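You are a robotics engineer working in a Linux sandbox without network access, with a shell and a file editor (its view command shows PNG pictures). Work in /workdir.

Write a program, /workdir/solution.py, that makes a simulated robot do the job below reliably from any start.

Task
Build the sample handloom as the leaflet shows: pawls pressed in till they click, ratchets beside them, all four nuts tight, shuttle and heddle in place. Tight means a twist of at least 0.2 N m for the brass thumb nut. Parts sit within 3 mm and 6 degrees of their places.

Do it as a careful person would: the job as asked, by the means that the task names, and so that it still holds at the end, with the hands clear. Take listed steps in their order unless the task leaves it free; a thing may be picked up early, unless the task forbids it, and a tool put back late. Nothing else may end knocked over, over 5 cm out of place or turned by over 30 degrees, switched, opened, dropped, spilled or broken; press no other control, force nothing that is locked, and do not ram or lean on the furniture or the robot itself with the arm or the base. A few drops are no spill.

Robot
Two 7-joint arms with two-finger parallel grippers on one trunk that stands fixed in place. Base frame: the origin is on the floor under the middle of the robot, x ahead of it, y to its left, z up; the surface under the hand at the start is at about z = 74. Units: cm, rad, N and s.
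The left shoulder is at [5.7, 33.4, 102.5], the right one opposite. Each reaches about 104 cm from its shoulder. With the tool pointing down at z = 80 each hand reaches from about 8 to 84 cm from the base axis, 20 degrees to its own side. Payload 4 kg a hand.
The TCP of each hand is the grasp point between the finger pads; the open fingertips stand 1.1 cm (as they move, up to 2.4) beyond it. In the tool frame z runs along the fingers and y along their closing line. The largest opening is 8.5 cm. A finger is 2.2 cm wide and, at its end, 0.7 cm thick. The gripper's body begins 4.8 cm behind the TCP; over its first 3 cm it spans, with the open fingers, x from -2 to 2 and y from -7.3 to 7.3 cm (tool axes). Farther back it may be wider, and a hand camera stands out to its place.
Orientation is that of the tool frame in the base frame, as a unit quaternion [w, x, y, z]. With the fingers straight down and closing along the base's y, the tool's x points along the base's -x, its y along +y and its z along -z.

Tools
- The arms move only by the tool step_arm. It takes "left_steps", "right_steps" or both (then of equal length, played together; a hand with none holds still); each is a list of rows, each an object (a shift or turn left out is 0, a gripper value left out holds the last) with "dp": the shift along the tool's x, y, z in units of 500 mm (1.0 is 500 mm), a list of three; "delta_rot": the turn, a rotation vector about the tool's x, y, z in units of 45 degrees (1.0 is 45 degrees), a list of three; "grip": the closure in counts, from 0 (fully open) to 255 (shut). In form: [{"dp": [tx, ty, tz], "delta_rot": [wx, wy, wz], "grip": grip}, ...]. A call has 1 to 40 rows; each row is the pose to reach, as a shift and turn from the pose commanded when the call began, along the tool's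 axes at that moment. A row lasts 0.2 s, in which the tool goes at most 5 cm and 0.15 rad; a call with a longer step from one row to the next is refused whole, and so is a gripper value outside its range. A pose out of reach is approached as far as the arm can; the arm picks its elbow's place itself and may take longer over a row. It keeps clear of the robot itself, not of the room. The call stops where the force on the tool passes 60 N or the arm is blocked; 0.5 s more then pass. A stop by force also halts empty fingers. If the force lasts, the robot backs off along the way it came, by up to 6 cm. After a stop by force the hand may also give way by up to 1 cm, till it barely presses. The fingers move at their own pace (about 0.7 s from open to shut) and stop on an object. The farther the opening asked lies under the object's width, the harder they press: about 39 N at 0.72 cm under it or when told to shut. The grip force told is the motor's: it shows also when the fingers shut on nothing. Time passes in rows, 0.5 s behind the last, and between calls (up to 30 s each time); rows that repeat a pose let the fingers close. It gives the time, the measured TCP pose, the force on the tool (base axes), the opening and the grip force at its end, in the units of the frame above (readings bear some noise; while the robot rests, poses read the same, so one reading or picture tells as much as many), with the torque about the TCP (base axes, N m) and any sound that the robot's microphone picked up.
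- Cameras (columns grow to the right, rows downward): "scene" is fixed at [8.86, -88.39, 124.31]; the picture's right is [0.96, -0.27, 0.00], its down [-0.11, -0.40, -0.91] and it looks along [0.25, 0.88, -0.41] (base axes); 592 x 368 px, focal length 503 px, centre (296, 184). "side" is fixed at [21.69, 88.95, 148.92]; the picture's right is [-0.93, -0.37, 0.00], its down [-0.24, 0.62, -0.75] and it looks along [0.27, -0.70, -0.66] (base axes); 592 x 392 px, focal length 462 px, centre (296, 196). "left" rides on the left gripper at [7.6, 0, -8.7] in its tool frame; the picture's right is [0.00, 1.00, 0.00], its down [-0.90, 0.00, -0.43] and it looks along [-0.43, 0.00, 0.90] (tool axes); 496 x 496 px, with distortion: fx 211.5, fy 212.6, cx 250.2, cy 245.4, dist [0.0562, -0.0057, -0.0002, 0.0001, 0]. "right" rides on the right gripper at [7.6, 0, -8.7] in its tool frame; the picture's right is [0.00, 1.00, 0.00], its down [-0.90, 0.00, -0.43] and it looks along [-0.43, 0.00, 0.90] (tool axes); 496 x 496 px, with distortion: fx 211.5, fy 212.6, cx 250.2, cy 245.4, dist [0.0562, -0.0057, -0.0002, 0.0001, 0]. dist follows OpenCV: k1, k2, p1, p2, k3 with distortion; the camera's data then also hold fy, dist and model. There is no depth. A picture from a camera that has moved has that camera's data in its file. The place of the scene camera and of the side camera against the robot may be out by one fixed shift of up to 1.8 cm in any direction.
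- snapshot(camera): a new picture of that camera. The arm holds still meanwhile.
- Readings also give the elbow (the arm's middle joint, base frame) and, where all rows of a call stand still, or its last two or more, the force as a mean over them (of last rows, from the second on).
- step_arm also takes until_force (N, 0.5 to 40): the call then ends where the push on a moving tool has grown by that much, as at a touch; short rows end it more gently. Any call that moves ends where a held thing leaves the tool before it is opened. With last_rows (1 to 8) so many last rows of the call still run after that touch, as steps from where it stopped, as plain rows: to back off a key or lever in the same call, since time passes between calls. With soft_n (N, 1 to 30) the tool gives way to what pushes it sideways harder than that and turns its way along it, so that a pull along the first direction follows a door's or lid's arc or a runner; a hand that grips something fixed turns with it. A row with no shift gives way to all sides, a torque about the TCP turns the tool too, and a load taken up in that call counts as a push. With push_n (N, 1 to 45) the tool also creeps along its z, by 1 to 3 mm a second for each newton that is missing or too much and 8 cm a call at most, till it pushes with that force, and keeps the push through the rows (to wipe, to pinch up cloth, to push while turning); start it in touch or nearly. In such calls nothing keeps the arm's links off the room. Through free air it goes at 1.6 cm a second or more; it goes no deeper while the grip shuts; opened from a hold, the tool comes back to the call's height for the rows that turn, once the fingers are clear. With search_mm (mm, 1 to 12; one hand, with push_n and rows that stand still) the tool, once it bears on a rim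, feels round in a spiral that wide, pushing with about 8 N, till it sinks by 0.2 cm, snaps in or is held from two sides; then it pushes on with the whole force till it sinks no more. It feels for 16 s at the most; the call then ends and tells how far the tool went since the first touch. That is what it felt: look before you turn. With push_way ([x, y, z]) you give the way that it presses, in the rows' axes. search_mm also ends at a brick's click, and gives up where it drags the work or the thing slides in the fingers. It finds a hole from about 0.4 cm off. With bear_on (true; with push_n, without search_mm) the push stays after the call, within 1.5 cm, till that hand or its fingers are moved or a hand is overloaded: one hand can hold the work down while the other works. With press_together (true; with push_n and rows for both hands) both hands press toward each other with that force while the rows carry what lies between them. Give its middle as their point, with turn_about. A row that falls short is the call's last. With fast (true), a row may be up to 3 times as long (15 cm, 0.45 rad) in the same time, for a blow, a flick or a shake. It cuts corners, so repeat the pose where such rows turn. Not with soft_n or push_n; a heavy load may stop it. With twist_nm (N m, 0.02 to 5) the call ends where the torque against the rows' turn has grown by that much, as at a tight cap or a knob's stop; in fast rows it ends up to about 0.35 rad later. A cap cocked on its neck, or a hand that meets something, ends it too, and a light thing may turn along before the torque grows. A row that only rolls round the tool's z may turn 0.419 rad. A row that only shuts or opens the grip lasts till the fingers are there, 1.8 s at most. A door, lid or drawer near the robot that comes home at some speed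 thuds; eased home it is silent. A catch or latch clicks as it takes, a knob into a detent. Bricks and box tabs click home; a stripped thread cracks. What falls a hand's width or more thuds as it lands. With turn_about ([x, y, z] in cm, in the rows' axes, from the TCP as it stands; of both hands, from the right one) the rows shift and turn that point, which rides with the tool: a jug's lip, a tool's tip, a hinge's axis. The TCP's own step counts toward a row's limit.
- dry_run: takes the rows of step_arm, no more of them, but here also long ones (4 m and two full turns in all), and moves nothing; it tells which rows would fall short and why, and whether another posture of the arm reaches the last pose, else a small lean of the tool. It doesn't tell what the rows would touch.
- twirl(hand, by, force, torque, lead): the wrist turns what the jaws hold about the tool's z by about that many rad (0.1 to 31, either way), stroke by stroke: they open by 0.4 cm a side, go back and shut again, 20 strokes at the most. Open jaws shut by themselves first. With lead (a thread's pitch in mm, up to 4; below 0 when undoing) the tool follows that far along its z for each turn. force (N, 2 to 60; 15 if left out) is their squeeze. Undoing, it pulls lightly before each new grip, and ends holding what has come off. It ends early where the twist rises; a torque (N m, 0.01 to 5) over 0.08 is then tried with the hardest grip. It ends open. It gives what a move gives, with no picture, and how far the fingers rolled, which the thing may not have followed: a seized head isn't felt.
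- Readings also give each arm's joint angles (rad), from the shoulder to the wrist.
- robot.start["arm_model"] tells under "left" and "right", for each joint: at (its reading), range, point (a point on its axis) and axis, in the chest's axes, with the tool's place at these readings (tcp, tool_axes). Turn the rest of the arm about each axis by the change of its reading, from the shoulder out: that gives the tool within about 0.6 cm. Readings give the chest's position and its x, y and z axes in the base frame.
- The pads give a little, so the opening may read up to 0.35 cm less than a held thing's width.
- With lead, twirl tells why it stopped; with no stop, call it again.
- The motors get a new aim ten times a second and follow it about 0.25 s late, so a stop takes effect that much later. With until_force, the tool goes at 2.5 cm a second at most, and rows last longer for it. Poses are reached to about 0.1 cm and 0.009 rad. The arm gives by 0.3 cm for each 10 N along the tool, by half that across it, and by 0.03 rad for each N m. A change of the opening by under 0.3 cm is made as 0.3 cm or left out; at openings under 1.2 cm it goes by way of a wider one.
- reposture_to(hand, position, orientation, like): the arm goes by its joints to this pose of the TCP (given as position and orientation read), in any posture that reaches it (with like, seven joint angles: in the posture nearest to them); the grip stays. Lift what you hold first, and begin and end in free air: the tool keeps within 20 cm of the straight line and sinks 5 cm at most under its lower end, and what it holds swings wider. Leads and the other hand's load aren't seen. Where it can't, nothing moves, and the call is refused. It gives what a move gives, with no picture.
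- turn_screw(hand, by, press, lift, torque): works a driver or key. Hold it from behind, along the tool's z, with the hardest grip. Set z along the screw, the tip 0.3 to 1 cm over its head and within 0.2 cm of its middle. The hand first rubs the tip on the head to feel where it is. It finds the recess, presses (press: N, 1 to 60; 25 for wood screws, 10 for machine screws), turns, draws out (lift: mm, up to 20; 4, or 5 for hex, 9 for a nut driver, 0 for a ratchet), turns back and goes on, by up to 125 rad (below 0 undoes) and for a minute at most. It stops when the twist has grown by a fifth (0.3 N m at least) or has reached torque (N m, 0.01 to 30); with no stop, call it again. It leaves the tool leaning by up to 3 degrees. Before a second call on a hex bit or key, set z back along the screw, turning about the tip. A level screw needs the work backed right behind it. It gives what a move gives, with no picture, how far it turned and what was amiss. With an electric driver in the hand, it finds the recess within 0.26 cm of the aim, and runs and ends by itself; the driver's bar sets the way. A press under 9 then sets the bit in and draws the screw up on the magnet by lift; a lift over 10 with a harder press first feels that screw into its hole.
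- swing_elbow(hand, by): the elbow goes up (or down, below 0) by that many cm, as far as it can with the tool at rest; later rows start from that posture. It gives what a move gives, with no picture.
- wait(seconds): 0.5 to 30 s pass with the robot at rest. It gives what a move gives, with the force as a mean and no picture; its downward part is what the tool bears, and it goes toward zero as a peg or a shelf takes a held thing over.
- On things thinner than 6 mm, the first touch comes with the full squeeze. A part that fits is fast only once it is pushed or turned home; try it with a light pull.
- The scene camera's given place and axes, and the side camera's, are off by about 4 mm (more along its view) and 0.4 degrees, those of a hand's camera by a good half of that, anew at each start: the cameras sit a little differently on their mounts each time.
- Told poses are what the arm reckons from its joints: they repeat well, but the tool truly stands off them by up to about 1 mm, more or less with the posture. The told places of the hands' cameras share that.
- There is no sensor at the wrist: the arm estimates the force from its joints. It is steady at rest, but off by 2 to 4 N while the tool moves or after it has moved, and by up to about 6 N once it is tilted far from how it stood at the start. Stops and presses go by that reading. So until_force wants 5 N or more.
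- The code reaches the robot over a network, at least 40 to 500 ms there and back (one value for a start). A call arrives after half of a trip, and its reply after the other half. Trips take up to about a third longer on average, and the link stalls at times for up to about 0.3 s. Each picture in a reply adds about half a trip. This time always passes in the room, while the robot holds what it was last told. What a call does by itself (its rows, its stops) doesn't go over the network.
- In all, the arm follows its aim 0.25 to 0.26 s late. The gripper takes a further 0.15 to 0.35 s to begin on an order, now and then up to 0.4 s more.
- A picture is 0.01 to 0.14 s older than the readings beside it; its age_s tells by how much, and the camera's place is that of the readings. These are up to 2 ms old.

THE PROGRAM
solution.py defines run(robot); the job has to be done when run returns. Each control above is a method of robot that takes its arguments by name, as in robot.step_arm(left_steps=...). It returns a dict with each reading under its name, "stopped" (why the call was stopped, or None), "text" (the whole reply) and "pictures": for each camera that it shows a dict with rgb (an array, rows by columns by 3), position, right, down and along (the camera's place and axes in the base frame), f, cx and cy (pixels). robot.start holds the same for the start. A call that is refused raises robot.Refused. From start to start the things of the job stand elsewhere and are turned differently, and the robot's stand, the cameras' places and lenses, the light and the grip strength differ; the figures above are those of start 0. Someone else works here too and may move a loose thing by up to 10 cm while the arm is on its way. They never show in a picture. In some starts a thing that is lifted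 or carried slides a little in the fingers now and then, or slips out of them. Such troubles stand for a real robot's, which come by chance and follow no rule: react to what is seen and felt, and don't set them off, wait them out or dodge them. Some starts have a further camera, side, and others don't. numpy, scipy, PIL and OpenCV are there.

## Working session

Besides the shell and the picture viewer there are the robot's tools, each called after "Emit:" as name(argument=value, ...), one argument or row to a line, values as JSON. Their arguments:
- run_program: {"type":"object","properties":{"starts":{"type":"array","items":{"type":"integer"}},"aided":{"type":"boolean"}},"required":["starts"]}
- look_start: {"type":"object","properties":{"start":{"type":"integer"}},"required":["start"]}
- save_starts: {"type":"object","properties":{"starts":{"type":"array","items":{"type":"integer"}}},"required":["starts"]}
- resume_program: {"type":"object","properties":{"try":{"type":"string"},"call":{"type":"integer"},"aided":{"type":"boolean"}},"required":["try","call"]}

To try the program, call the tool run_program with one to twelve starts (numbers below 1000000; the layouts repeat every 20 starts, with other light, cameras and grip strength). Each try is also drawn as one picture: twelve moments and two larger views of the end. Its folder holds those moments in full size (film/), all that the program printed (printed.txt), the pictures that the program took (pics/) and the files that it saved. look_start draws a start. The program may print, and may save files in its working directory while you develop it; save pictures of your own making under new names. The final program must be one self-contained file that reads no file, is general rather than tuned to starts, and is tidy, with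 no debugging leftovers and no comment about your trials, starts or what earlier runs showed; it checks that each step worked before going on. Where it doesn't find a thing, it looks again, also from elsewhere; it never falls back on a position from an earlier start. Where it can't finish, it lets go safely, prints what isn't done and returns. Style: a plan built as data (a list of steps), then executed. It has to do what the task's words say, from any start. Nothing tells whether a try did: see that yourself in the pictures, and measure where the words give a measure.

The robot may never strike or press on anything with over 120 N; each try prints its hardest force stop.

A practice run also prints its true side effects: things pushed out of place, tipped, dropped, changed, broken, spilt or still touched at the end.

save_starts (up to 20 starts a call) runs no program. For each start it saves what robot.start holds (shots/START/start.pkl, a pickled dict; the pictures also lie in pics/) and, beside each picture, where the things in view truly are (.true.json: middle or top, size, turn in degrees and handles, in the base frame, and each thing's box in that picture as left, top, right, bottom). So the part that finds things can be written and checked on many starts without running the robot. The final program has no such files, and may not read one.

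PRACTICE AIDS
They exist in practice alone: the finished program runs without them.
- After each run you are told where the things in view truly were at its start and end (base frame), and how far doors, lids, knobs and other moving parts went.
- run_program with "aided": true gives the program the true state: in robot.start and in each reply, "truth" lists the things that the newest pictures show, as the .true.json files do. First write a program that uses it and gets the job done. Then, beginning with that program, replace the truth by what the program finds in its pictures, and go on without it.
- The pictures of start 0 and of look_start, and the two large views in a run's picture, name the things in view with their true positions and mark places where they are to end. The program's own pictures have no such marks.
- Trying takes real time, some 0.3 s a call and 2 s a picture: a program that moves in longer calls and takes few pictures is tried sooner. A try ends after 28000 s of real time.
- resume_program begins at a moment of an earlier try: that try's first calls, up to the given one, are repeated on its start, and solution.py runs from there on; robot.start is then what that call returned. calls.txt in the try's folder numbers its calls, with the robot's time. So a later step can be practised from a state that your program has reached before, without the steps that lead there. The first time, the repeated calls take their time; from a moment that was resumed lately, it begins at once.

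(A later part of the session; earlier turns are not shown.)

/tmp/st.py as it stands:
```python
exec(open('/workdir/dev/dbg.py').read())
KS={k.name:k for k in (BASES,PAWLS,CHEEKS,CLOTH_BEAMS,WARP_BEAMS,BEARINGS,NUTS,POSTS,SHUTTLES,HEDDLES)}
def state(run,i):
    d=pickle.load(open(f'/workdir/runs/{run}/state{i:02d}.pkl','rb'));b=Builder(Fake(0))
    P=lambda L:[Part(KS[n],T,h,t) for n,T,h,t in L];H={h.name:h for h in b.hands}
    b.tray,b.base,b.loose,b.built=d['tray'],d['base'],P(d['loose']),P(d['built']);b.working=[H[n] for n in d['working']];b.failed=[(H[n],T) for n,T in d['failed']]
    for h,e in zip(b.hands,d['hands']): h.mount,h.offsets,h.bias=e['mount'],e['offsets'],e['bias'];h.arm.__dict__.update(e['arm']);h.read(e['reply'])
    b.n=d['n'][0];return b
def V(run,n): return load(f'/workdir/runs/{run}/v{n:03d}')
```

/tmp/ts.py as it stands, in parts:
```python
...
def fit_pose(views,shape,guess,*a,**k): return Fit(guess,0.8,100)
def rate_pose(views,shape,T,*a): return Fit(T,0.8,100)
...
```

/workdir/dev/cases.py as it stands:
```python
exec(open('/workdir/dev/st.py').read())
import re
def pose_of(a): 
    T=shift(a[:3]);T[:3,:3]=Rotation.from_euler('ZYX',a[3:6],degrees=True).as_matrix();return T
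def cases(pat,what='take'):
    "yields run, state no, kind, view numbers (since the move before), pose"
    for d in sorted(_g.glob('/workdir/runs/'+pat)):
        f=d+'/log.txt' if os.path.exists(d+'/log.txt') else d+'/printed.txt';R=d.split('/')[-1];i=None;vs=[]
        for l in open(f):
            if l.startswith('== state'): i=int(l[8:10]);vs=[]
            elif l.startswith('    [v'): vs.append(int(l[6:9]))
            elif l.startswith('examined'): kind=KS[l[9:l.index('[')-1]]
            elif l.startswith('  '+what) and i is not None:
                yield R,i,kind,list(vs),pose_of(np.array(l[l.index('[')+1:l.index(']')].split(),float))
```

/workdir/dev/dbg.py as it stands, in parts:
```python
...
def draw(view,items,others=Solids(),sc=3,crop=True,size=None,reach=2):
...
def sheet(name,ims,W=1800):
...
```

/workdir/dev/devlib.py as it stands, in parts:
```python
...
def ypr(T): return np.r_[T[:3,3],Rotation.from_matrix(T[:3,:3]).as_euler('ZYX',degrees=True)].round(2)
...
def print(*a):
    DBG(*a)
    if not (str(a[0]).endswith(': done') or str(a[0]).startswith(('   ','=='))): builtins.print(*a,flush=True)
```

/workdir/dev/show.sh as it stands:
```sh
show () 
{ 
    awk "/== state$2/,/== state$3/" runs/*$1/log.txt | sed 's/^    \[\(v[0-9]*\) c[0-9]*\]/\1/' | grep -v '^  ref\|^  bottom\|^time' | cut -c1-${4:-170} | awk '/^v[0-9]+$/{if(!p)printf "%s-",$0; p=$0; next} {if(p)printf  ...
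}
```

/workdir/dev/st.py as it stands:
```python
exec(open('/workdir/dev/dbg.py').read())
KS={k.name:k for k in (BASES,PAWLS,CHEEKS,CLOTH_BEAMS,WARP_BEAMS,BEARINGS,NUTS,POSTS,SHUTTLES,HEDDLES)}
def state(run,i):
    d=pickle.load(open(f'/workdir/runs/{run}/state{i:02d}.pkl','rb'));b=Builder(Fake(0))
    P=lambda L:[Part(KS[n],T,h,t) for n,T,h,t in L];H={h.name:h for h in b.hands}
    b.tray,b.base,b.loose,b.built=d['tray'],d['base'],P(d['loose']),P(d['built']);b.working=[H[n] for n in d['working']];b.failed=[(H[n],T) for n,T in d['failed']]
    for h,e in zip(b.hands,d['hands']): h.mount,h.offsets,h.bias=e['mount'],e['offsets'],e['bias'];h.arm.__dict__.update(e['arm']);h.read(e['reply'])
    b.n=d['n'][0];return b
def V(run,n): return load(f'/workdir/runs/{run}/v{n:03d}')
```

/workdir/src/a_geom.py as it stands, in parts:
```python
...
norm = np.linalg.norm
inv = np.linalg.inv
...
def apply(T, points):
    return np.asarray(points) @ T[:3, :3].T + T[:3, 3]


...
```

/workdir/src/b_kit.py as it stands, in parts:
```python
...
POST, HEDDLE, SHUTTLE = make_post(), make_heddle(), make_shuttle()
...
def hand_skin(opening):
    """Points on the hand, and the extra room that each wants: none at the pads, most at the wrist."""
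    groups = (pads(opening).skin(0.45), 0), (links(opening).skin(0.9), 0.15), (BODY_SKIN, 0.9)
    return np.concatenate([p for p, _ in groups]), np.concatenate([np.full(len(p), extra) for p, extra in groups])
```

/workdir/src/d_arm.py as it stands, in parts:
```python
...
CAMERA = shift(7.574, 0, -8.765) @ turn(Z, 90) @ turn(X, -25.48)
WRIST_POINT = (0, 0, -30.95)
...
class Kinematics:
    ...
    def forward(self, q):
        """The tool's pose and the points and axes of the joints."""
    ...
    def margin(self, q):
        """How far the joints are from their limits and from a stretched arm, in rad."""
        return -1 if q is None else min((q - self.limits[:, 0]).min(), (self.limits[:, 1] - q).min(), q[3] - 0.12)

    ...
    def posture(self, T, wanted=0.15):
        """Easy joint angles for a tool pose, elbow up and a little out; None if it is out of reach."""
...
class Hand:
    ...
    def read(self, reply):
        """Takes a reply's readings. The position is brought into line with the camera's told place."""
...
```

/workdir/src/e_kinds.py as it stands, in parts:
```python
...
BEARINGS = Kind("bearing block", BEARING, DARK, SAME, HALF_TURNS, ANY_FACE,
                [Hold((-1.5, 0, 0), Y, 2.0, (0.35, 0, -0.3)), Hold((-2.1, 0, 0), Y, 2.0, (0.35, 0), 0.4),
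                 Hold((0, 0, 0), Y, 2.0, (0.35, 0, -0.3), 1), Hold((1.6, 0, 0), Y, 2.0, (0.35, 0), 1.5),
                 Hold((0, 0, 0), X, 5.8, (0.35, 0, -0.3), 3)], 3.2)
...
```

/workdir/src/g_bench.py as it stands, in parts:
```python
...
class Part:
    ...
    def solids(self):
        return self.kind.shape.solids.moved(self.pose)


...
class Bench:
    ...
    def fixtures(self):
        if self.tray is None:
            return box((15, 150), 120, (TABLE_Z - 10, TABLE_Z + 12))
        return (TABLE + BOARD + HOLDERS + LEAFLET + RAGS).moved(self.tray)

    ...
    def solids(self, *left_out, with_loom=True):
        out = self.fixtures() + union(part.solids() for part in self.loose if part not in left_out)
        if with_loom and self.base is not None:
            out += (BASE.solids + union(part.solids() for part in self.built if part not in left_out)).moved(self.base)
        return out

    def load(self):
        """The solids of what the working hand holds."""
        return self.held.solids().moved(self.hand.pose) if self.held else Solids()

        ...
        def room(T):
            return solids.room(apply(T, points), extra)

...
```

```bash
cd /workdir; source dev/show.sh; show 42 14 16 220 | grep -v '  base' | head -80
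```

```text
== state14 at call 595
v177-v178 examined heddle block [74.06 43.55 77.25 123.46 9.27 -1.99] 0.34 2
v179-v179 examined heddle block [74.3 44.38 77.14 177.33 2.08 43.83] 0.66 3
A heddle block is no longer where it was.
v180-v183 found heddle block [76.17 45.06 76.56 62.65 43.75 -34.01] 0.51
v184-v185 examined heddle block [83.92 40.22 76.69 -46.47 0 0] 0.74 2
move left heddle block left True 2.90 [83.59 39.91 79.44 43.53 -15 180] [61.31 16.73 85.56 90.81 -15 -180] (0 0 1.10) 5.00
v186-v186   take left [83.93 40.2 76.67 -46.55 0 0] by [0.02 0 -0.02 -0.08 0 0] 0.71 0.63 74
  held 3.58 [-0.03 -0.04 0.02 -0.08 0.04 0.2] [1.1 2.1 -1.1]
v187-v188   in hand ([-0.01 -0.01 0] 0.70) 70
v189-v189   in hand ([-0.01 -0.01 -0.01] 0.72) 70
  lowered [-0.06 -0.02 1.14] [-1.1 2 -1.3]
  searched [-0.63 0.01 0.08] the left tool went since the first touch: [-0.65, 0.08, 0.01]
  confirm [-1.79 0.97 0] [-0.02 -0.03 -0.03] 0.79 165
left heddle block: done
== state15 at call 641
v193-v194 examined heddle block [75.87 44.73 76.2 67.26 47.28 -24.26] 0.41 2
v195-v195 examined heddle block [75.87 44.89 76.52 66.6 48.68 -26.89] 0.39 3
found heddle block [71.33 36.15 75.88 38.95 90 36.83] 0.53
A heddle block is no longer where it was.
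v196-v197 examined heddle block [71.3 36.14 75.96 92.18 90 87.12] 0.47 2
v198-v198 examined heddle block [71.41 35.58 75.79 -44.69 90 -50.85] 0.45 3
A heddle block is no longer where it was.
v199-v202 found heddle block [75.76 45.13 76.64 159.11 -66.94 -79.16] 0.46
v203-v204 examined heddle block [75.64 45.2 76.33 33.3 -73.35 44.76] 0.44 2
v205-v205 examined heddle block [75.66 45.22 76.46 140.5 -74.49 -59.78] 0.36 3
found heddle block [74.32 44.15 75.6 179.76 0 89.99] 0.56
move right heddle block left False 18.93 [74.32 45.25 77.32 -90.24 0.01 -180] [53.45 -17.34 77.52 149.88 0 -180] (0 0 1.10) 5.00
v206-v206   take left [74.31 44.15 75.62 179.83 0 89.99] by [0 0.02 0 0 0.07 0] 0.52 0.39 68
  held 4.42 [0.01 -0.16 -0.02 -0.01 0.33 0] [1.6 1.9 -1.2]
right heddle block: the heddle block is not squarely between the fingers
v210-v211 examined heddle block [74.36 44.47 76.83 179.41 0.94 51.01] 0.70 2
v212-v212 examined heddle block [74.25 44.19 75.8 179.85 -0.3 87.06] 0.48 3
A heddle block is no longer where it was.
v213-v216 found heddle block [75.3 47.17 74.71 90.08 0 -89.99] 0.57
v217-v218 examined heddle block [75.27 46.99 74.94 90.75 7.74 -77.51] 0.48 2
v219-v219 examined heddle block [73.93 47.2 73.77 90.02 0 90] 0.73 3
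found heddle block [74.86 46.8 76.94 63.93 86.95 -116.87] 0.45
move right heddle block left False 20.30 [73.71 46.67 79.14 0.77 -1.38 -177.27] [51.55 -17.35 78.83 30.92 0 -180] (0 0 1.10) 3.40
v220-v220   take left [74.86 46.79 76.93 64.23 86.4 -116.85] by [0.01 0.01 0 -0.49 0.23 -0.28] 0.42 0.28 74
right heddle block: the heddle block is no longer where it was
v224-v225 examined heddle block [74.53 47.35 76.75 116.87 70.9 -64.44] 0.51 2
v226-v226 examined heddle block [74.78 46.87 77.16 86.55 84.56 -93.1] 0.41 3
A heddle block is no longer where it was.
v227-v230 found heddle block [75.78 44.25 76.43 -132.79 89.99 138.67] 0.46
v231-v232 examined heddle block [75.93 44.14 76.81 -100.3 84.06 169.82] 0.45 2
v233-v233 examined heddle block [75.83 44.32 76.33 90.85 90 1.59] 0.36 3
found heddle block [73.51 44.19 76.59 145.35 -89.99 123.96] 0.43
move right heddle block left False 20.47 [73.51 44.19 78.43 -0.69 -0.01 180] [52.5 -16.79 78.44 149.43 0 -180] (0 0 0) 6.80
v234-v234   take left [73.51 44.21 76.55 145.43 -89.99 123.99] by [-0.04 0 0.02 0 0 0.11] 0.38 0.20 75
right heddle block: the heddle block is no longer where it was
v238-v250 found shuttle [64.44 -28.57 76.29 90.11 0.01 0.02] 0.73
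found heddle block [75.11 44.67 76.59 97.05 63.24 6.85] 0.44
v251-v252 examined heddle block [75.14 45.13 76.63 88.3 61.49 -0.53] 0.44 2
v253-v253 examined heddle block [74.96 44.12 76.47 97.52 62.9 8.15] 0.38 3
found heddle block [74.34 44.39 77.1 179 1.48 49.14] 0.68
move right heddle block left False 6.00 [74.29 45.35 79.53 -91.11 -4.14 -178.51] [57.29 -18.78 79.81 -179.88 45 -180] (0 0 1.10) 5.00
v254-v254   take left [74.32 44.45 77.04 179.2 0.74 47.19] by [0.01 -0.09 0.01 0.69 -0.33 -1.96] 0.73 0.70 78
  held 3.58 [0.04 -0.05 0 0.16 -0.09 -0.08] [-1.4 0 -0.4]
v255-v256   in hand ([0.01 0.01 -0.01] 0.63) 53
  lowered [-0.01 -0.09 -0.05] [-0.2 3.2 0.3]
v257-v259 examined heddle block [58.75 -18.86 77.53 91.05 0 0] 0.73 2
move right heddle block right True 0.47 [58.75 -18.86 80.35 1.05 0 180] [61.45 -5.73 85.62 91.58 0 -180] (0 0 1.10) 5.00
v260-v260   take right [58.73 -18.87 77.51 90.94 0 0] by [-0.01 0.01 -0.02 -0.1 0 0] 0.75 0.76 124
  held 3.58 [-0.01 -0.02 -0.02 0.25 -0.11 0.23] [-2.4 2.3 0.3]
v261-v262   in hand ([0 0 -0.01] 0.51) 107
v263-v263   in hand ([0 0 -0.01] 0.54) 107
  lowered [0.01 0.05 1.24] [-3 1.4 0.1]
  searched [-0.1 0 0.11] the right tool went since the first touch: [-0.08, -0.08, -1.14] | stopped in row 3 (right hand): it sank and bears again, or is held from two sides; the commanded pose is now the mea
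  confirm [-0.77 -0.18 -0.48] [-0.06 -0.03 0.01] 0.73 242
right heddle block: done
== state16 at call 852
```

```bash
cd /workdir; cat > dev/hist.py <<'E'
"hist.py RUN [name] : when things truly changed place while not held"
exec(open('/workdir/dev/cases.py').read())
for d in sorted(_g.glob('/workdir/runs/'+sys.argv[1])):
  R=d.split('/')[-1];known=[];print(R);st={};i=-1
  for l in open(d+'/log.txt'):
    if l.startswith('== state'): i=int(l[8:10])
    if l.startswith('    [v'): st[int(l[6:9])]=i
  for f in sorted(_g.glob(d+'/v[0-9]*.pkl')):
    D=pickle.load(open(f,'rb'));n=int(f[-7:-4])
    for t in D['truth'] or []:
        if len(sys.argv)>2 and sys.argv[2] not in t['name']: continue
        c=np.array(t['centre'])
        if D['held'] and norm(apply(D['tool'],D['held'][1][:3,3])-c)<3: continue
        if c[2]>78 and D['base'] is not None and norm((c-D['base'][:3,3])[:2])<19: continue
        same=[k for k in known if k['name']==t['name']]
        k=min(same,key=lambda k:norm(k['centre']-c),default=None)
        if k is None or norm(k['centre']-c)>0.4 or abs(k['tilt']-t['tilt'])>5 and 'beam' not in t['name']:
            if st.get(n,0)>=0: print('  v%03d s%02d'%(n,st.get(n,-1)),t['name'],c.round(1),t['yaw'],t['tilt'],'from',k and (np.round(k['centre'],1),k['tilt'],'v%d'%k['n']))
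            known.append(dict(t,n=n))
        else: k['n']=n
E
python3 dev/hist.py '020_start4[235]'; python3 dev/hist.py '020_start5[167]';
```

```text
020_start42
  v116 s10 brass thumb nut [46.7  5.3 75.6] 113.0 0 from (array([ 50.5, -36.1,  75.6]), 0, 'v112')
  v129 s11 brass thumb nut [ 48.8 -41.   74.8] 172.0 0 from (array([ 50.5, -36.1,  75.6]), 0, 'v112')
  v142 s11 heddle block [74.2 43.7 77.6] -113.0 7 from (array([74.2, 43.5, 77.7]), 1, 'v141')
  v175 s13 heddle block [74.4 44.6 77. ] -90.0 45 from (array([74.2, 43.7, 77.6]), 7, 'v174')
  v258 s15 heddle block [ 58.7 -18.7  77.5] -179.0 0 from (array([74.2, 43.5, 77.7]), 1, 'v141')
020_start43
  v030 s00 ratchet pawl [ 33.4 -11.   79.4] -84.0 0 from (array([ 32.5, -10.5,  78. ]), 0, 'v28')
  v153 s10 heddle block [57.8 39.  77.5] -122.0 15 from (array([57.7, 38.8, 77.6]), 7, 'v152')
  v172 s12 brass thumb nut [ 46.5 -23.7  75.6] -63.0 0 from (array([ 49.2, -44.9,  75.3]), 90, 'v171')
  v181 s12 heddle block [57.7 39.8 77. ] -103.0 45 from (array([57.8, 39. , 77.5]), 15, 'v180')
  v189 s13 brass thumb nut [ 45.6 -23.8  75.6] -113.0 0 from (array([ 46.5, -23.7,  75.6]), 0, 'v174')
020_start45
  v196 s13 brass thumb nut [ 59.9 -21.6  75.6] -157.0 0 from (array([ 57. , -38.2,  75.6]), 0, 'v170')
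  v222 s15 heddle block [ 59.9 -21.7  75.8] -168.0 90 from (array([81.6, 32.3, 76.7]), 0, 'v209')
  v228 s15 heddle block [ 55.4 -25.6  77.5] -31.0 0 from (array([ 59.9, -21.7,  75.8]), 90, 'v224')
020_start51
  v108 s06 rigid heddle [44.5 24.8 79.2] 0.0 10 from (array([44.5, 25.5, 79.2]), 0, 'v107')
  v220 s14 rigid heddle [44.5 26.1 79.2] 0.0 10 from (array([44.5, 25.5, 79.2]), 0, 'v107')
  v223 s14 heddle block [43.6 12.5 76.4] 90.0 63 from (array([54.5, 31. , 77.7]), 0, 'v218')
  v237 s14 rigid heddle [44.5 23.4 79.4] 0.0 32 from (array([44.5, 24.8, 79.2]), 10, 'v219')
  v239 s14 rigid heddle [44.5 21.8 76. ] 0.0 99 from (array([44.5, 23.4, 79.4]), 32, 'v238')
  v249 s15 heddle block [38.4 16.8 76.8] -90.0 75 from (array([43.6, 12.5, 76.4]), 63, 'v244')
  v283 s15 heddle block [26.5 15.2 77.5] -120.0 0 from (array([38.4, 16.8, 76.8]), 75, 'v279')
020_start56
  v155 s13 brass thumb nut [ 60.  -31.6  75.6] -67.0 0 from (array([ 50. , -50.1,  75.6]), 0, 'v128')
020_start57
  v153 s12 brass thumb nut [ 53.4 -23.6  75.6] -15.0 0 from (array([ 52.3, -44.3,  75.2]), 44, 'v149')
  v171 s13 brass thumb nut [ 53.3 -23.9  75.6] -68.0 180 from (array([ 53.4, -23.6,  75.6]), 0, 'v155')
```

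```bash
cd /workdir; cat > /tmp/t2.py <<'E'
exec(open('/workdir/dev/cases.py').read())
R='020_start42';b=state(R,15);T=pose_of([74.32,44.45,77.04,179.2,0.74,47.19]);others=b.fixtures()
print(ypr(inv(b.tray)@T))
ims=[]
for n in (177,178,179,193,194,195,210,211,212,251,252,253):
    v=V(R,n);f=rate_pose([v],POST,T,others);print(n,round(f.support,2),f.count)
    ims.append(draw(v,[(POST,T)],others,sc=5,size=440))
sheet('a',ims)
for ns in ((177,178),(193,194),(193,194,195),(210,211,212),(251,252,253)):
    f=fit_pose([V(R,n) for n in ns],POST,T,others);print(ypr(f.pose),f.support)
E
python3 /tmp/t2.py
```

```text
[  9.96  37.19   0.64 179.08   0.74  47.19]
177 0.71 103
178 0.77 107
179 0.76 101
193 0.53 99
194 0.56 105
195 0.72 100
210 0.62 95
211 0.65 82
212 0.63 109
251 0.72 84
252 0.72 106
253 0.73 102
[ 74.34  44.46  76.99 179.16   0.57  46.14] 0.7798109730440943
[ 74.37  44.43  76.92 179.51   0.79  44.63] 0.7431666027996155
[ 74.35  44.45  76.98 179.2    1.1   44.66] 0.7368750742357884
[ 74.35  44.41  76.92 179.47   0.49  45.71] 0.7757771845955472
[ 74.33  44.49  76.99 179.18   0.61  46.  ] 0.7571587495399026
```

View /workdir/v/a.png

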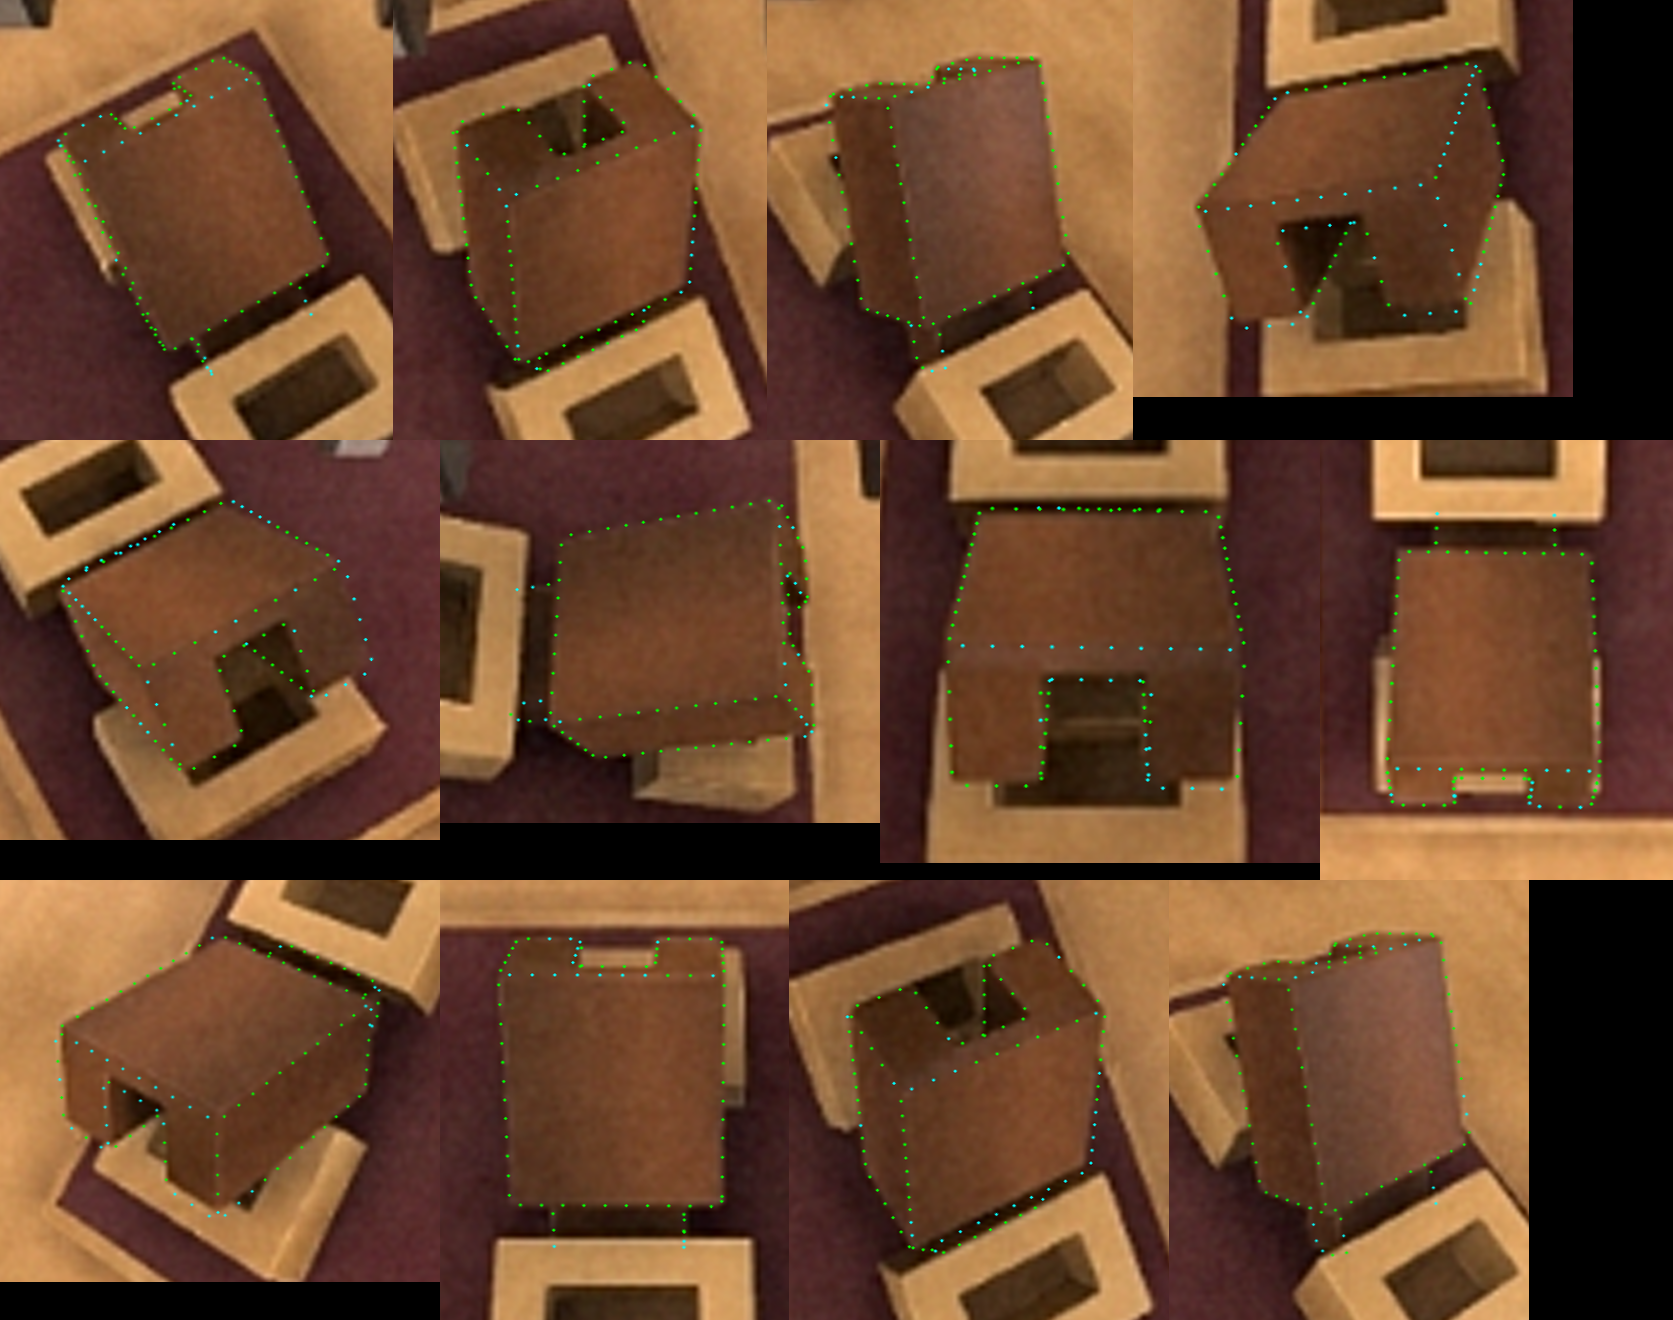

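```bash
cd /workdir; cat > /tmp/t2.py <<'E'
import re,glob
from collections import defaultdict
D=defaultdict(list)
for f in sorted(glob.glob('/workdir/runs/020*/log.txt')+glob.glob('/workdir/runs/019*/log.txt')):
    L=[l for l in open(f) if not l.startswith('    [v')]
    for i,l in enumerate(L):
        if l.startswith('examined'): k=l[9:l.index('[')-1]
        if l.startswith('  take'):
            a=l.split()[-3:];ok=L[i+1].startswith('  held') and 'squarely' not in L[i+2]
            D[k].append((float(a[0]),float(a[1]),int(a[2]),'' if ok else '!'+f.split('/')[-2][-2:]))
for k,v in D.items():
    print(k,len(v));print('  all ',*['%.2f%s'%(a[0],a[3]) for a in sorted(v)[:9]]);print('  last',*['%.2f/%d%s'%(a[1],a[2],a[3]) for a in sorted(v,key=lambda a:a[1])[:9]])
E
python3 /tmp/t2.py; source dev/show.sh; show 43 14 16 200 | grep -v '  base' | head -30;  show 57 04 06 200 | grep -v '  base' | head -50
```

```text
pawl 21
  all  0.71 0.72 0.73 0.73 0.75 0.75 0.75 0.75 0.76
  last 0.64/40 0.66/40 0.68/39 0.68/46 0.68/40 0.69/40 0.70/40 0.72/39 0.72/40
cheek 28
  all  0.74 0.74 0.74 0.75 0.76 0.76 0.77 0.77 0.78
  last 0.62/228 0.68/229 0.71/226 0.72/208 0.72/235 0.72/228 0.73/282 0.74/225!54 0.74/228
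warp beam 10
  all  0.65 0.66 0.68 0.69 0.70 0.71 0.72 0.72 0.72
  last 0.50/167 0.56/152 0.58/158 0.59/160 0.60/160 0.61/166 0.61/158 0.62/146 0.64/155
cloth beam 11
  all  0.55!57 0.63!57 0.63 0.65 0.66 0.67 0.68 0.70 0.73
  last 0.21/181!57 0.28/168!57 0.55/166 0.57/175 0.58/167 0.59/176 0.60/169 0.61/154 0.62/151
bearing block 42
  all  0.62 0.68 0.71 0.74 0.74 0.74 0.75 0.76 0.77
  last 0.63/74 0.64/84 0.66/68 0.66/82 0.67/94 0.69/61 0.71/82 0.71/65 0.72/77
thumb nut 64
  all  0.54!42 0.55 0.61 0.63 0.65 0.66 0.67 0.68 0.68
  last 0.00/63!42 0.49/71 0.50/80 0.55/79 0.56/61 0.58/61 0.60/69 0.61/59 0.63/71
heddle block 28
  all  0.38!42 0.42!42 0.52!42 0.68 0.71 0.73 0.73 0.73 0.74
  last 0.20/75!42 0.28/74!42 0.39/68!42 0.59/70 0.63/74 0.68/87 0.69/124 0.70/78 0.70/94
shuttle 11
  all  0.53 0.57 0.69 0.69 0.72 0.72 0.73 0.77 0.77
  last 0.34/172 0.39/164 0.57/164 0.59/172 0.60/166 0.61/172 0.66/164 0.66/164 0.67/166
heddle 7
  all  0.60 0.61!57 0.63 0.65 0.65 0.67 0.69
  last 0.32/118!57 0.46/118 0.52/116 0.61/116 0.62/102 0.67/84 0.69/118
== state14 at call 634
v200-v201 examined heddle block [65.45 43.25 76.66 -109.03 0 0.01] 0.83 2
move left heddle block left True 0.54 [65.45 43.25 79.47 -19.03 -0.01 -180] [49.42 13.67 85.62 89.28 0 -180] (0 0 1.10) 5.00
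v202-v202   take left [65.44 43.25 76.64 -109.07 0 0.01] by [0 0 -0.02 -0.04 0 0] 0.83 0.80 90
  held 3.60 [0.01 0.08 0.05 -0.18 -0.37 0.06] [-0.3 -3.1 -0.2]
v203-v204   in hand ([-0.01 -0.01 0.02] 0.63) 65
v205-v205   in hand ([0 0 0.03] 0.70) 65
  lowered [0.04 -0.01 1.14] [-0.1 -1.7 1.4]
  searched [-0.02 -0.06 0.03] the left tool went since the first touch: [-0.05, -0.04, -1.11] | stopped in row 3 (left hand): it sank and bears again, or is held from two sides; the commanded pose is 
  confirm [-0.65 -0.48 -0.19] [-0.02 -0.01 0.01] 0.80 210
left heddle block: done
== state15 at call 663
v209-v210 examined heddle block [57.64 39.59 77.08 169.05 2.2 44.48] 0.76 2
v211-v211 examined heddle block [57.99 38.35 77.65 140.66 -2.19 8.71] 0.24 3
found heddle block [57.6 39.62 76.99 168.89 2.61 44.66] 0.76
move right heddle block left True 2.28 [57.81 41.23 79.26 77.4 29.63 176.99] [49.07 -9.85 85.56 88.88 -15 -180] (0 0 1.10) 5.00
v212-v212   take left [57.6 39.62 76.99 169.01 2.27 44.45] by [0 0 0 0.33 -0.15 -0.22] 0.78 0.75 64
  held 3.60 [-0.07 0.01 0.03 -0.23 -0.09 0.24] [-0.6 -3.1 0.2]
v213-v214   in hand ([0 0 -0.01] 0.67) 101
v215-v215   in hand ([0 0 -0.01] 0.66) 101
  lowered [0.04 -0.05 0] [-0.4 -1.3 0.9]
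  confirm [0.59 -0.15 -0.47] [0.02 -0.02 0.05] 0.76 197
right heddle block: done
== state16 at call 695
== state04 at call 167
v056-v057 examined warp beam [54.69 -18.99 77.15 90.12 0 -0.03] 0.70 2
move warp beam left True 1.30 [56.69 -18.73 78.6 -179.88 0.03 -170] [69.32 0.1 82.57 89.67 0 170] (0 -2 0) 4.45
v058-v058   take left [54.69 -18.99 77.18 -89.86 -10 -179.97] by [0.01 0 -0.03 -0.03 0 0.01] 0.66 0.50 167
  held 3.08 [0.04 -0.01 -0.02 0.25 0.07 0.21] [-0.1 0.8 -0.5]
v059-v060   in hand ([0 0 0] 0.33) ([-0.15 0.01 1.81] 0.57) 85
v061-v061   in hand ([0 0 -0.01] 0.60) 87
  lowered [0.02 -0.08 0] [-0.2 -1.4 4.7]
  confirm [0.07 0 0.02] [0.06 -0.01 -0.04] 0.64 356
warp beam: done
== state05 at call 195
v065-v066 examined cloth beam [54.8 -26.72 77.04 89.8 0 -0.02] 0.71 2
move cloth beam right True 0.56 [56.8 -26.73 78.51 179.8 0.02 180] [49.55 0.15 82.59 89.96 0 180] (0 -2 0) 4.45
v067-v067   take right [54.8 -26.71 77.05 -90.17 0 -179.98] by [-0.02 0 -0.01 -0.03 0 0] 0.63 0.28 168
cloth beam: the cloth beam is no longer where it was
v071-v072 examined cloth beam [54.65 -26.67 77.23 89.8 0 -0.05] 0.62 2
v073-v073 examined cloth beam [54.63 -26.68 77.19 89.79 0 -0.07] 0.64 3
move cloth beam right True 0.55 [56.62 -26.69 78.66 -0.21 -0.07 180] [49.55 0.19 82.59 -90.18 0 -180] (0 -2 0) 4.45
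v074-v074   take right [54.64 -26.69 77.19 89.82 0 -0.07] by [-0.01 -0.01 0 0.03 0 0] 0.55 0.21 181
cloth beam: the cloth beam is no longer where it was
v078-v079 examined cloth beam [54.7 -26.66 77.12 90.08 0 -0.03] 0.68 2
move cloth beam left True 1.47 [56.7 -26.16 78.5 -179.92 0.03 -160] [49.55 0.17 82.59 89.84 0 -180] (0 -2 0) 4.45
v080-v080   take left [54.71 -26.66 77.13 -89.91 -20 -179.97] by [0 -0.01 -0.01 -0.02 0 0.01] 0.65 0.55 166
  held 3.04 [0.05 -0.06 -0.05 -0.01 -0.07 0.04] [-0.1 1.1 -0.8]
v081-v082   in hand ([-0.01 0 0] 0.43) ([-0.08 0.01 1.37] 0.69) 84
v083-v083   in hand ([0 0 -0.02] 0.70) 88
  lowered [0 0.04 0.59] [0.3 -0.2 5.2]
  searched [0.07 -0.29 -0.1] he left tool went since the first touch: [0.01, -0.25, -0.64] | stopped in row 3 (left hand): it sank and bears again, or is held from two sides; the commanded pose is now
  confirm [0.07 0 0.08] [0.1 -0.15 -0.02] 0.68 364
cloth beam: done
== state06 at call 263
```

```bash
cd /workdir; for r in runs/020*; do grep '^time' $r/log.txt | sed -n '1p;$p' | tr '\n' ' '; echo; done; source dev/show.sh; show 51 09 10 200 | grep -v '  base' | head -30
```

```text
time 181.70 cpu 26.71 MB 270 time 2310.20 cpu 148.00 MB 321 
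time 215.80 cpu 28.27 MB 272 time 1975.80 cpu 67.67 MB 272 
time 261.10 cpu 34.40 MB 407 time 2201.10 cpu 78.91 MB 407 
time 256.10 cpu 50.63 MB 424 time 2308.70 cpu 139.69 MB 424 
time 152.30 cpu 22.45 MB 279 time 275.90 cpu 24.56 MB 279 
time 182.10 cpu 22.05 MB 264 time 1996.00 cpu 71.45 MB 264 
time 142.30 cpu 22.86 MB 276 time 1998.60 cpu 86.29 MB 276 
time 200.80 cpu 35.56 MB 418 time 1726.50 cpu 70.65 MB 418 
time 242.80 cpu 47.05 MB 426 time 1862.70 cpu 84.30 MB 426 
== state09 at call 414
  unwind left [28.13 24.94 82.98 -91.59 -34.9 158.36] [28.03 24.9 82.09 -90 -35 156]
  unwind left [28.11 24.94 82.97 -91.45 -35.24 158.13] [28.03 24.9 82.09 -90 -35 156]
  unwind left [28.18 24.98 82.93 -91.25 -35.26 158.33] [28.03 24.9 82.09 -90 -35 156]
front right bearing block: the left arm finds no way
  unwind left [28.03 24.93 82.95 -91.46 -35.06 158.31] [28.03 24.9 82.09 -90 -35 156]
  unwind left [28.09 25 82.91 -91.22 -34.84 158.25] [28.03 24.9 82.09 -90 -35 156]
  unwind left [28.08 25.06 82.93 -90.96 -35.17 157.64] [28.03 24.9 82.09 -90 -35 156]
front right bearing block: the left arm finds no way
  unwind left [28.2 25.02 82.89 -91.28 -35.29 158.15] [28.03 24.9 82.09 -90 -35 156]
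  unwind left [28.09 24.98 82.92 -91.05 -35.16 158.18] [28.03 24.9 82.09 -90 -35 156]
  unwind left [28.13 25 82.92 -91.03 -35 158] [28.03 24.9 82.09 -90 -35 156]
front right bearing block: the left arm finds no way
v151-v163 found shuttle [44.52 -38.34 76.26 90.07 0.01 -0.01] 0.75
found thumb nut [56.78 -44.22 75.48 0 -0.01 0] 0.85
found thumb nut [48.98 -44.84 75.52 0 0 0] 0.85
found thumb nut [42.99 -44.85 75.53 0 0 0] 0.89
found thumb nut [37 -44.85 75.51 0 0.01 -0.01] 0.84
found bearing block [23.73 18.37 75.48 144.86 0.01 0] 0.73
found heddle block [49.67 38.3 77.4 -141.12 0 0.01] 0.80
found heddle block [54.44 31.16 77.61 -0.01 -0.01 0] 0.74
v164-v165 examined bearing block [23.72 18.4 75.46 145.02 0 -0.01] 0.79 2
move front right bearing block left True 2.51 [25.95 16.83 77.81 145.02 -15 179.99] [38.08 -14.11 84.45 -179.52 -15 -180] (-2.10 0 0) 3.40
v166-v166   take left [23.73 18.4 75.46 144.79 0 -0.01] by [-0.01 -0.01 0 -0.23 0 0] 0.81 0.81 68
  held 2.00 [0.07 -0.03 0 -0.07 0.02 0.2] [1.6 -0.9 2.4]
v167-v168   in hand ([0.01 0.01 0] 0.60) 56
  lowered [0.04 0.02 1.37] [0.6 -1.2 2.5]
  searched [0.06 -0.06 -0.05] he left tool went since the first touch: [0.03, -0.05, -1.42] | stopped in row 3 (left hand): it sank and bears again, or is held from two sides; the commanded pose is no
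  confirm [-0.33 0.5 3.4] [0.01 0.03 0.09] 0.68 173
front right bearing block: done
```

```bash
cd /workdir; awk '/== state09/,/== state10/' runs/020_start51/log.txt | grep '!c' | head -5 | cut -c1-400; echo; grep -h '!c' runs/020*/log.txt | grep -v 'snap\|click' | sed 's/[0-9.-]\+/N/g' | cut -c1-230 | sort | uniq -c | sort -rn | head -20; grep -c unwind runs/020*/log.txt
```

```text
      2     !cN step_arm time_s: N | stopped in row N (right hand): the held thing left the tool; the commanded pose is now the measured one
      2     !cN step_arm time_s: N | stopped in row N (left hand): the held thing left the tool; the commanded pose is now the measured one
      1     !cN step_arm time_s: N | heard: thud | stopped in row N (right hand): the held thing left the tool; the commanded pose is now the measured one
runs/020_start42/log.txt:0
runs/020_start43/log.txt:0
runs/020_start45/log.txt:1
runs/020_start51/log.txt:10
runs/020_start54/log.txt:1
runs/020_start56/log.txt:1
runs/020_start57/log.txt:0
runs/020_start59/log.txt:1
runs/020_start66/log.txt:1
```

```bash
cd /workdir; ls runs/020_start51 | grep -v '^v\|^state'; sed -n '414,432p' runs/020_start51/calls.txt | cut -c1-260; grep -h -B2 -A2 unwind runs/020_start{45,54,56,59,66}/log.txt | cut -c1-150
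```

```text
calls.txt
film
film.png
log.txt
pics
printed.txt
solution.py
414 684.4 s snapshot
415 692.7 s step_arm
416 693.7 s step_arm
417 694.9 s step_arm
418 696.3 s step_arm
419 698.3 s reposture_to
420 700.3 s step_arm
421 701.3 s step_arm
422 702.5 s step_arm
423 704.2 s step_arm
424 705.0 s reposture_to
425 706.8 s step_arm
426 707.8 s step_arm
427 709.1 s step_arm
428 710.5 s step_arm
429 711.4 s reposture_to
430 712.4 s step_arm
431 716.0 s step_arm
432 722.6 s step_arm
    [v227 c761]
    [v228 c765]
  unwind right [56.62 -26.41 87.71 149.69 0.19 -179.71] [59.54 -29.89 86.01 180 -18 156]
    [v229 c771]
examined heddle block [55.49 -25.71 77.49 -120.64 0 0.01] 0.75 2
--
    [v105 c297]
    [v106 c299]
  unwind left [55.68 27.99 91.16 29.78 -18.15 -156.11] [14 69 103 -90 0 -180]
    [v107 c305]
    [v108 c307]
--
    [v026 c61]
  base [64.52 -7.75 76.4 -0.06] by [0.04 -0.03 -0.21] 0.85 187
  unwind left [52.13 -5.76 81.38 -90.16 0.24 -179.92] [14 69 103 -90 0 -180]
    [v027 c73]
    [v028 c75]
--
right heddle block: the loom is not to be found
Stopped: the right heddle block could not be put in. Not done: right heddle block, shuttle, heddle.
  unwind right [37.86 -8.88 95.16 149.85 0.12 155.89] [14 -69 103 90 0 180]
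--
== state08 at call 387
    [v133 c390]
  unwind left [37.16 26.6 82.28 -179.65 -35.24 155.61] [37.18 34.85 82.28 -180 -35 -156]
    [v134 c396]
examined bearing block [30.87 30.79 75.48 123.76 0.99 0.69] 0.81 2
```

```bash
cd /workdir; cat > /tmp/t2.py <<'E'
exec(open('/workdir/dev/cases.py').read())
b=state('020_start51',9);h=b.hands[0]
for a in ([28.03,24.9,82.09,-90,-35,156],[37.16,26.6,82.28,-179.65,-35.24,155.61],[37.18,34.85,82.28,-180,-35,-156]):
    T=pose_of(np.array(a));q=h.arm.posture(T,0.05);print(T[:3,2],'wrist',apply(T,WRIST_POINT),'cam',apply(T,CAMERA[:3,3]),q,h.arm.margin(q));print(h.arm.forward(q)[1][[1,3,5]], b.solids().room(apply(T,hand_skin(3)[0])))
print(h.arm.limits.T)
print([ (p.kind.name,ypr(p.pose)) for p in b.loose if p.kind is BEARINGS]);print(ypr(b.tray))
E
python3 /tmp/t2.py
```

```text
[-0.407 -0.524 -0.748] wrist [ 40.618  41.117 105.251] cam [31.595 23.288 92.993] [-0.658  0.784 -0.6    2.153 -0.129  0.837  1.91 ] 0.3781886033214805
[[  5.682  33.43  102.47 ]
 [ 28.926  51.523 132.516]
 [ 40.609  41.135 105.244]] 2.5
[-0.528  0.41  -0.744] wrist [ 53.502  13.919 105.302] cam [35.602 22.971 93.17 ] [ 0.03   0.961 -0.6    1.604  0.518  1.516  2.417] 0.5259495566146226
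[[  6.03   33.54  102.47 ]
 [ 40.304  32.613 126.858]
 [ 53.52   13.936 105.302]] 2.5
[-0.524 -0.407 -0.748] wrist [ 53.397  47.438 105.441] cam [35.568 38.415 93.183] [-0.88   1.179 -1.1    1.657  0.485  1.422  2.642] 0.4123310830660465
[[  5.595  33.347 102.47 ]
 [ 29.966  63.376 119.054]
 [ 53.408  47.478 105.419]] 2.5
[[-3.054 -2.199 -3.054  0.035 -3.054 -2.042 -3.054]
 [ 3.054  2.199  3.054  2.531  3.054  2.042  3.054]]
[('bearing block', array([ 23.88,  18.6 ,  75.15, -34.42,  -0.  , -90.  ]))]
[44.48 -2.52 76.4   0.07  0.    0.  ]
```

View /workdir/runs/020_start51/film.png

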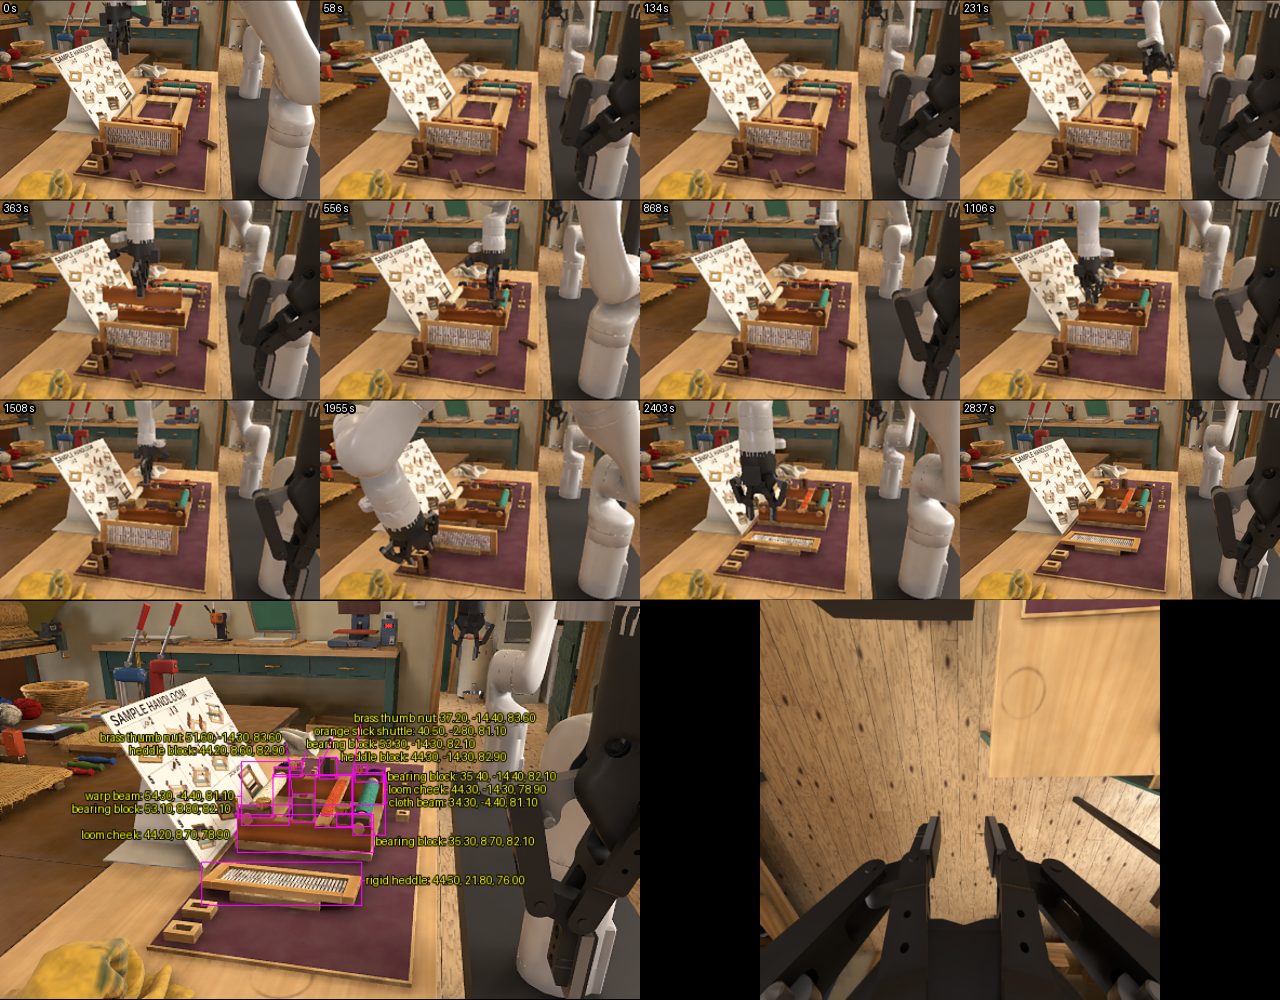

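```bash
cd /workdir; source dev/show.sh; for s in 42 43 45 56 57; do echo "#### $s"; show $s 16 99 190 | grep -v '  base\|^move\|held\|take' | head -48; done
```

```text
#### 42
== state16 at call 852
v267-v268 examined shuttle [64.43 -28.63 76.22 90.13 0 -0.02] 0.80 2
v270-v271   in hand ([0 0 -0.02] 0.46) ([0.03 -0.03 -0.22] 0.77) 128
v272-v272   in hand ([0 0 0] 0.76) 127
  lowered [0.01 0.02 0.11] [-3.2 1.1 0.4]
  confirm [0.09 -3.04 -0.03] [0 0.03 0.14] 0.72 350
shuttle: done
== state17 at call 881
v276-v277 examined heddle [64.45 35.42 79.15 -90.06 0.03 -0.01] 0.63 2
v278-v278 examined heddle [64.46 35.4 79.16 -90.12 -0.07 0.02] 0.61 3
v280-v281   in hand ([0 0 0] 0.82) 58
  lowered [0.03 -0.02 -0.06] [-0.6 1.3 3.7]
  confirm [-0.06 -0.55 -0.02] [0.01 0 -0.03] 0.73 430
heddle: done
#### 43
== state16 at call 695
v219-v220 examined shuttle [49.31 -33.51 76.28 -89.9 0 -0.02] 0.75 2
v222-v223   in hand ([0.01 0 0.01] 0.58) 107
v224-v224   in hand ([0.01 0 0.01] 0.70) 107
  lowered [-0.06 -0.03 0.09] [-1.3 0.2 0.8]
  confirm [-0.27 2.09 -0.17] [-0.07 -0.03 0.08] 0.71 347
shuttle: done
== state17 at call 724
v228-v229 examined heddle [49.39 30.39 79.14 -90.01 -0.08 -0.03] 0.65 2
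v231-v232   in hand ([0.01 0 -0.01] 0.84) 58
  lowered [-0.02 -0.09 3.08] [1.2 -0.9 -0.8]
  searched [0.14 -0.18 -0.18] the left tool went since the first touch: [0.06, -0.17, -0.11]
  confirm [-0.13 -0.71 0.08] [0.12 -0.12 -0.1] 0.72 428
heddle: done
#### 45
== state16 at call 793
v237-v238 examined shuttle [64.59 -33.64 76.15 -90.22 0 -0.02] 0.71 2
v240-v241   in hand ([0 0 0.01] 0.38) ([0.03 0.04 0.79] 0.67) 109
v242-v242   in hand ([0 0 -0.01] 0.70) 111
  lowered [0.02 0.09 -0.02] [-1 0.5 5.5]
  confirm [-0.01 0.16 0.27] [-0.01 0.01 0.13] 0.70 358
shuttle: done
== state17 at call 821
v246-v247 examined heddle [64.6 30.39 79.14 90.02 0.01 0] 0.61 2
v248-v248 examined heddle [64.6 30.38 79.15 90.01 0.07 0.03] 0.60 3
v250-v251   in hand ([-0.01 0 0.01] 0.80) 62
  lowered [0.04 -0.04 -0.06] [-1 0.3 4]
  confirm [-0.03 -0.57 0.04] [0.07 -0.01 -0.11] 0.66 428
heddle: done
#### 56
== state16 at call 622
v184-v185 examined shuttle [64.54 -43.48 76.22 -89.87 0.01 0] 0.71 2
v187-v188   in hand ([-0.01 0 -0.01] 0.66) 105
v189-v189   in hand ([0 0 0] 0.68) 105
  lowered [0.05 0.03 0.08] [-0.2 1.3 -2.3]
  confirm [-0.02 -5.03 -0.29] [0.1 0.11 0.06] 0.73 390
  confirm [-0.07 -3.88 -0.04] [0.1 0.08 0.1] 0.72 526
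  confirm [-0.07 -5.58 0.06] [0.1 0.04 0.1] 0.70 797
shuttle: the shuttle is not in its place
v198-v199 examined shuttle [57.97 -6.63 81.09 179.89 0.01 0] 0.80 2
v201-v202   in hand ([0.01 0 0] 0.73) 108
v203-v203   in hand ([0 0 -0.01] 0.75) 108
  lowered [0.1 0.02 0.09] [0.1 -0.2 -0.3]
  confirm [-0.04 -4.56 0.15] [0.12 -0.01 0.05] 0.74 393
  confirm [-0.02 -4.35 0.17] [0.12 -0.01 0.05] 0.77 603
  confirm [-0.02 -6.91 0.09] [0.12 0.01 0.06] 0.73 791
shuttle: the shuttle is not in its place
v212-v213 examined shuttle [57.97 -6.65 81.17 -0.2 0 0.01] 0.80 2
v215-v216   in hand ([0.01 0 0.01] 0.48) ([0.04 -0.02 -0.17] 0.72) 112
v217-v217   in hand ([0 0 0] 0.74) 111
  lowered [-0 0.04 0.16] [-1.8 0.9 0.4]
  confirm [0.01 -0.58 -0.06] [-0.05 0.05 0.18] 0.74 352
shuttle: done
== state17 at call 732
v221-v222 examined heddle [64.49 20.48 79.15 -90.12 -0.05 -0.01] 0.70 2
v224-v225   in hand ([-0.02 -0.01 -0.02] 0.67) 62
  lowered [0 0.03 -0.07] [-0.9 0.1 2]
  confirm [-0.13 -0.38 0.03] [0.05 0.06 -0.07] 0.76 414
heddle: done
#### 57
== state16 at call 680
v201-v202 examined shuttle [59.51 -33.6 76.31 89.78 0 -0.03] 0.58 2
v203-v203 examined shuttle [59.48 -33.6 76.31 89.75 -0.01 -0.03] 0.59 3
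v205-v206   in hand ([0 0 0.01] 0.29) ([0.22 0.17 -3.08] 0.58) 126
v207-v207   in hand ([0 0 -0.01] 0.58) 124
  lowered [0.03 -0.01 -0.07] [1.2 0.1 -0.3]
  confirm [-0.05 0.53 -0.2] [-0.09 0.15 0.15] 0.68 357
  confirm [-0.07 0.34 -0.09] [-0.09 0.14 0.13] 0.74 561
  confirm [-0.06 -0.19 -0.06] [-0.09 0.14 0.14] 0.74 757
shuttle: the shuttle is not in its place
v216-v217 examined shuttle [54.92 2.23 81.17 1.44 0 -0.02] 0.79 2
v219-v220   in hand ([0 0 0.02] 0.50) ([0.02 -0.06 -0.09] 0.73) 119
v221-v221   in hand ([0 0 0] 0.73) 117
  lowered [-0.01 -0.01 0.19] [-0.5 -0.7 3.8]
  confirm [0.15 -0.44 0.22] [-0 0.01 0.14] 0.71 353
shuttle: done
== state17 at call 753
v225-v226 examined heddle [59.5 30.57 79.02 90.23 0 -0.02] 0.68 2
heddle: the heddle is no longer where it was
v231-v232 examined heddle [59.5 30.55 79 90.15 0.01 0.01] 0.69 2
heddle: a heddle slipped out of the left hand
v235-v268 heddle: a heddle is not to be found
v272-v305 heddle: a heddle is not to be found
v309-v342 heddle: a heddle is not to be found
Stopped: the heddle could not be put in. Not done: heddle.
```

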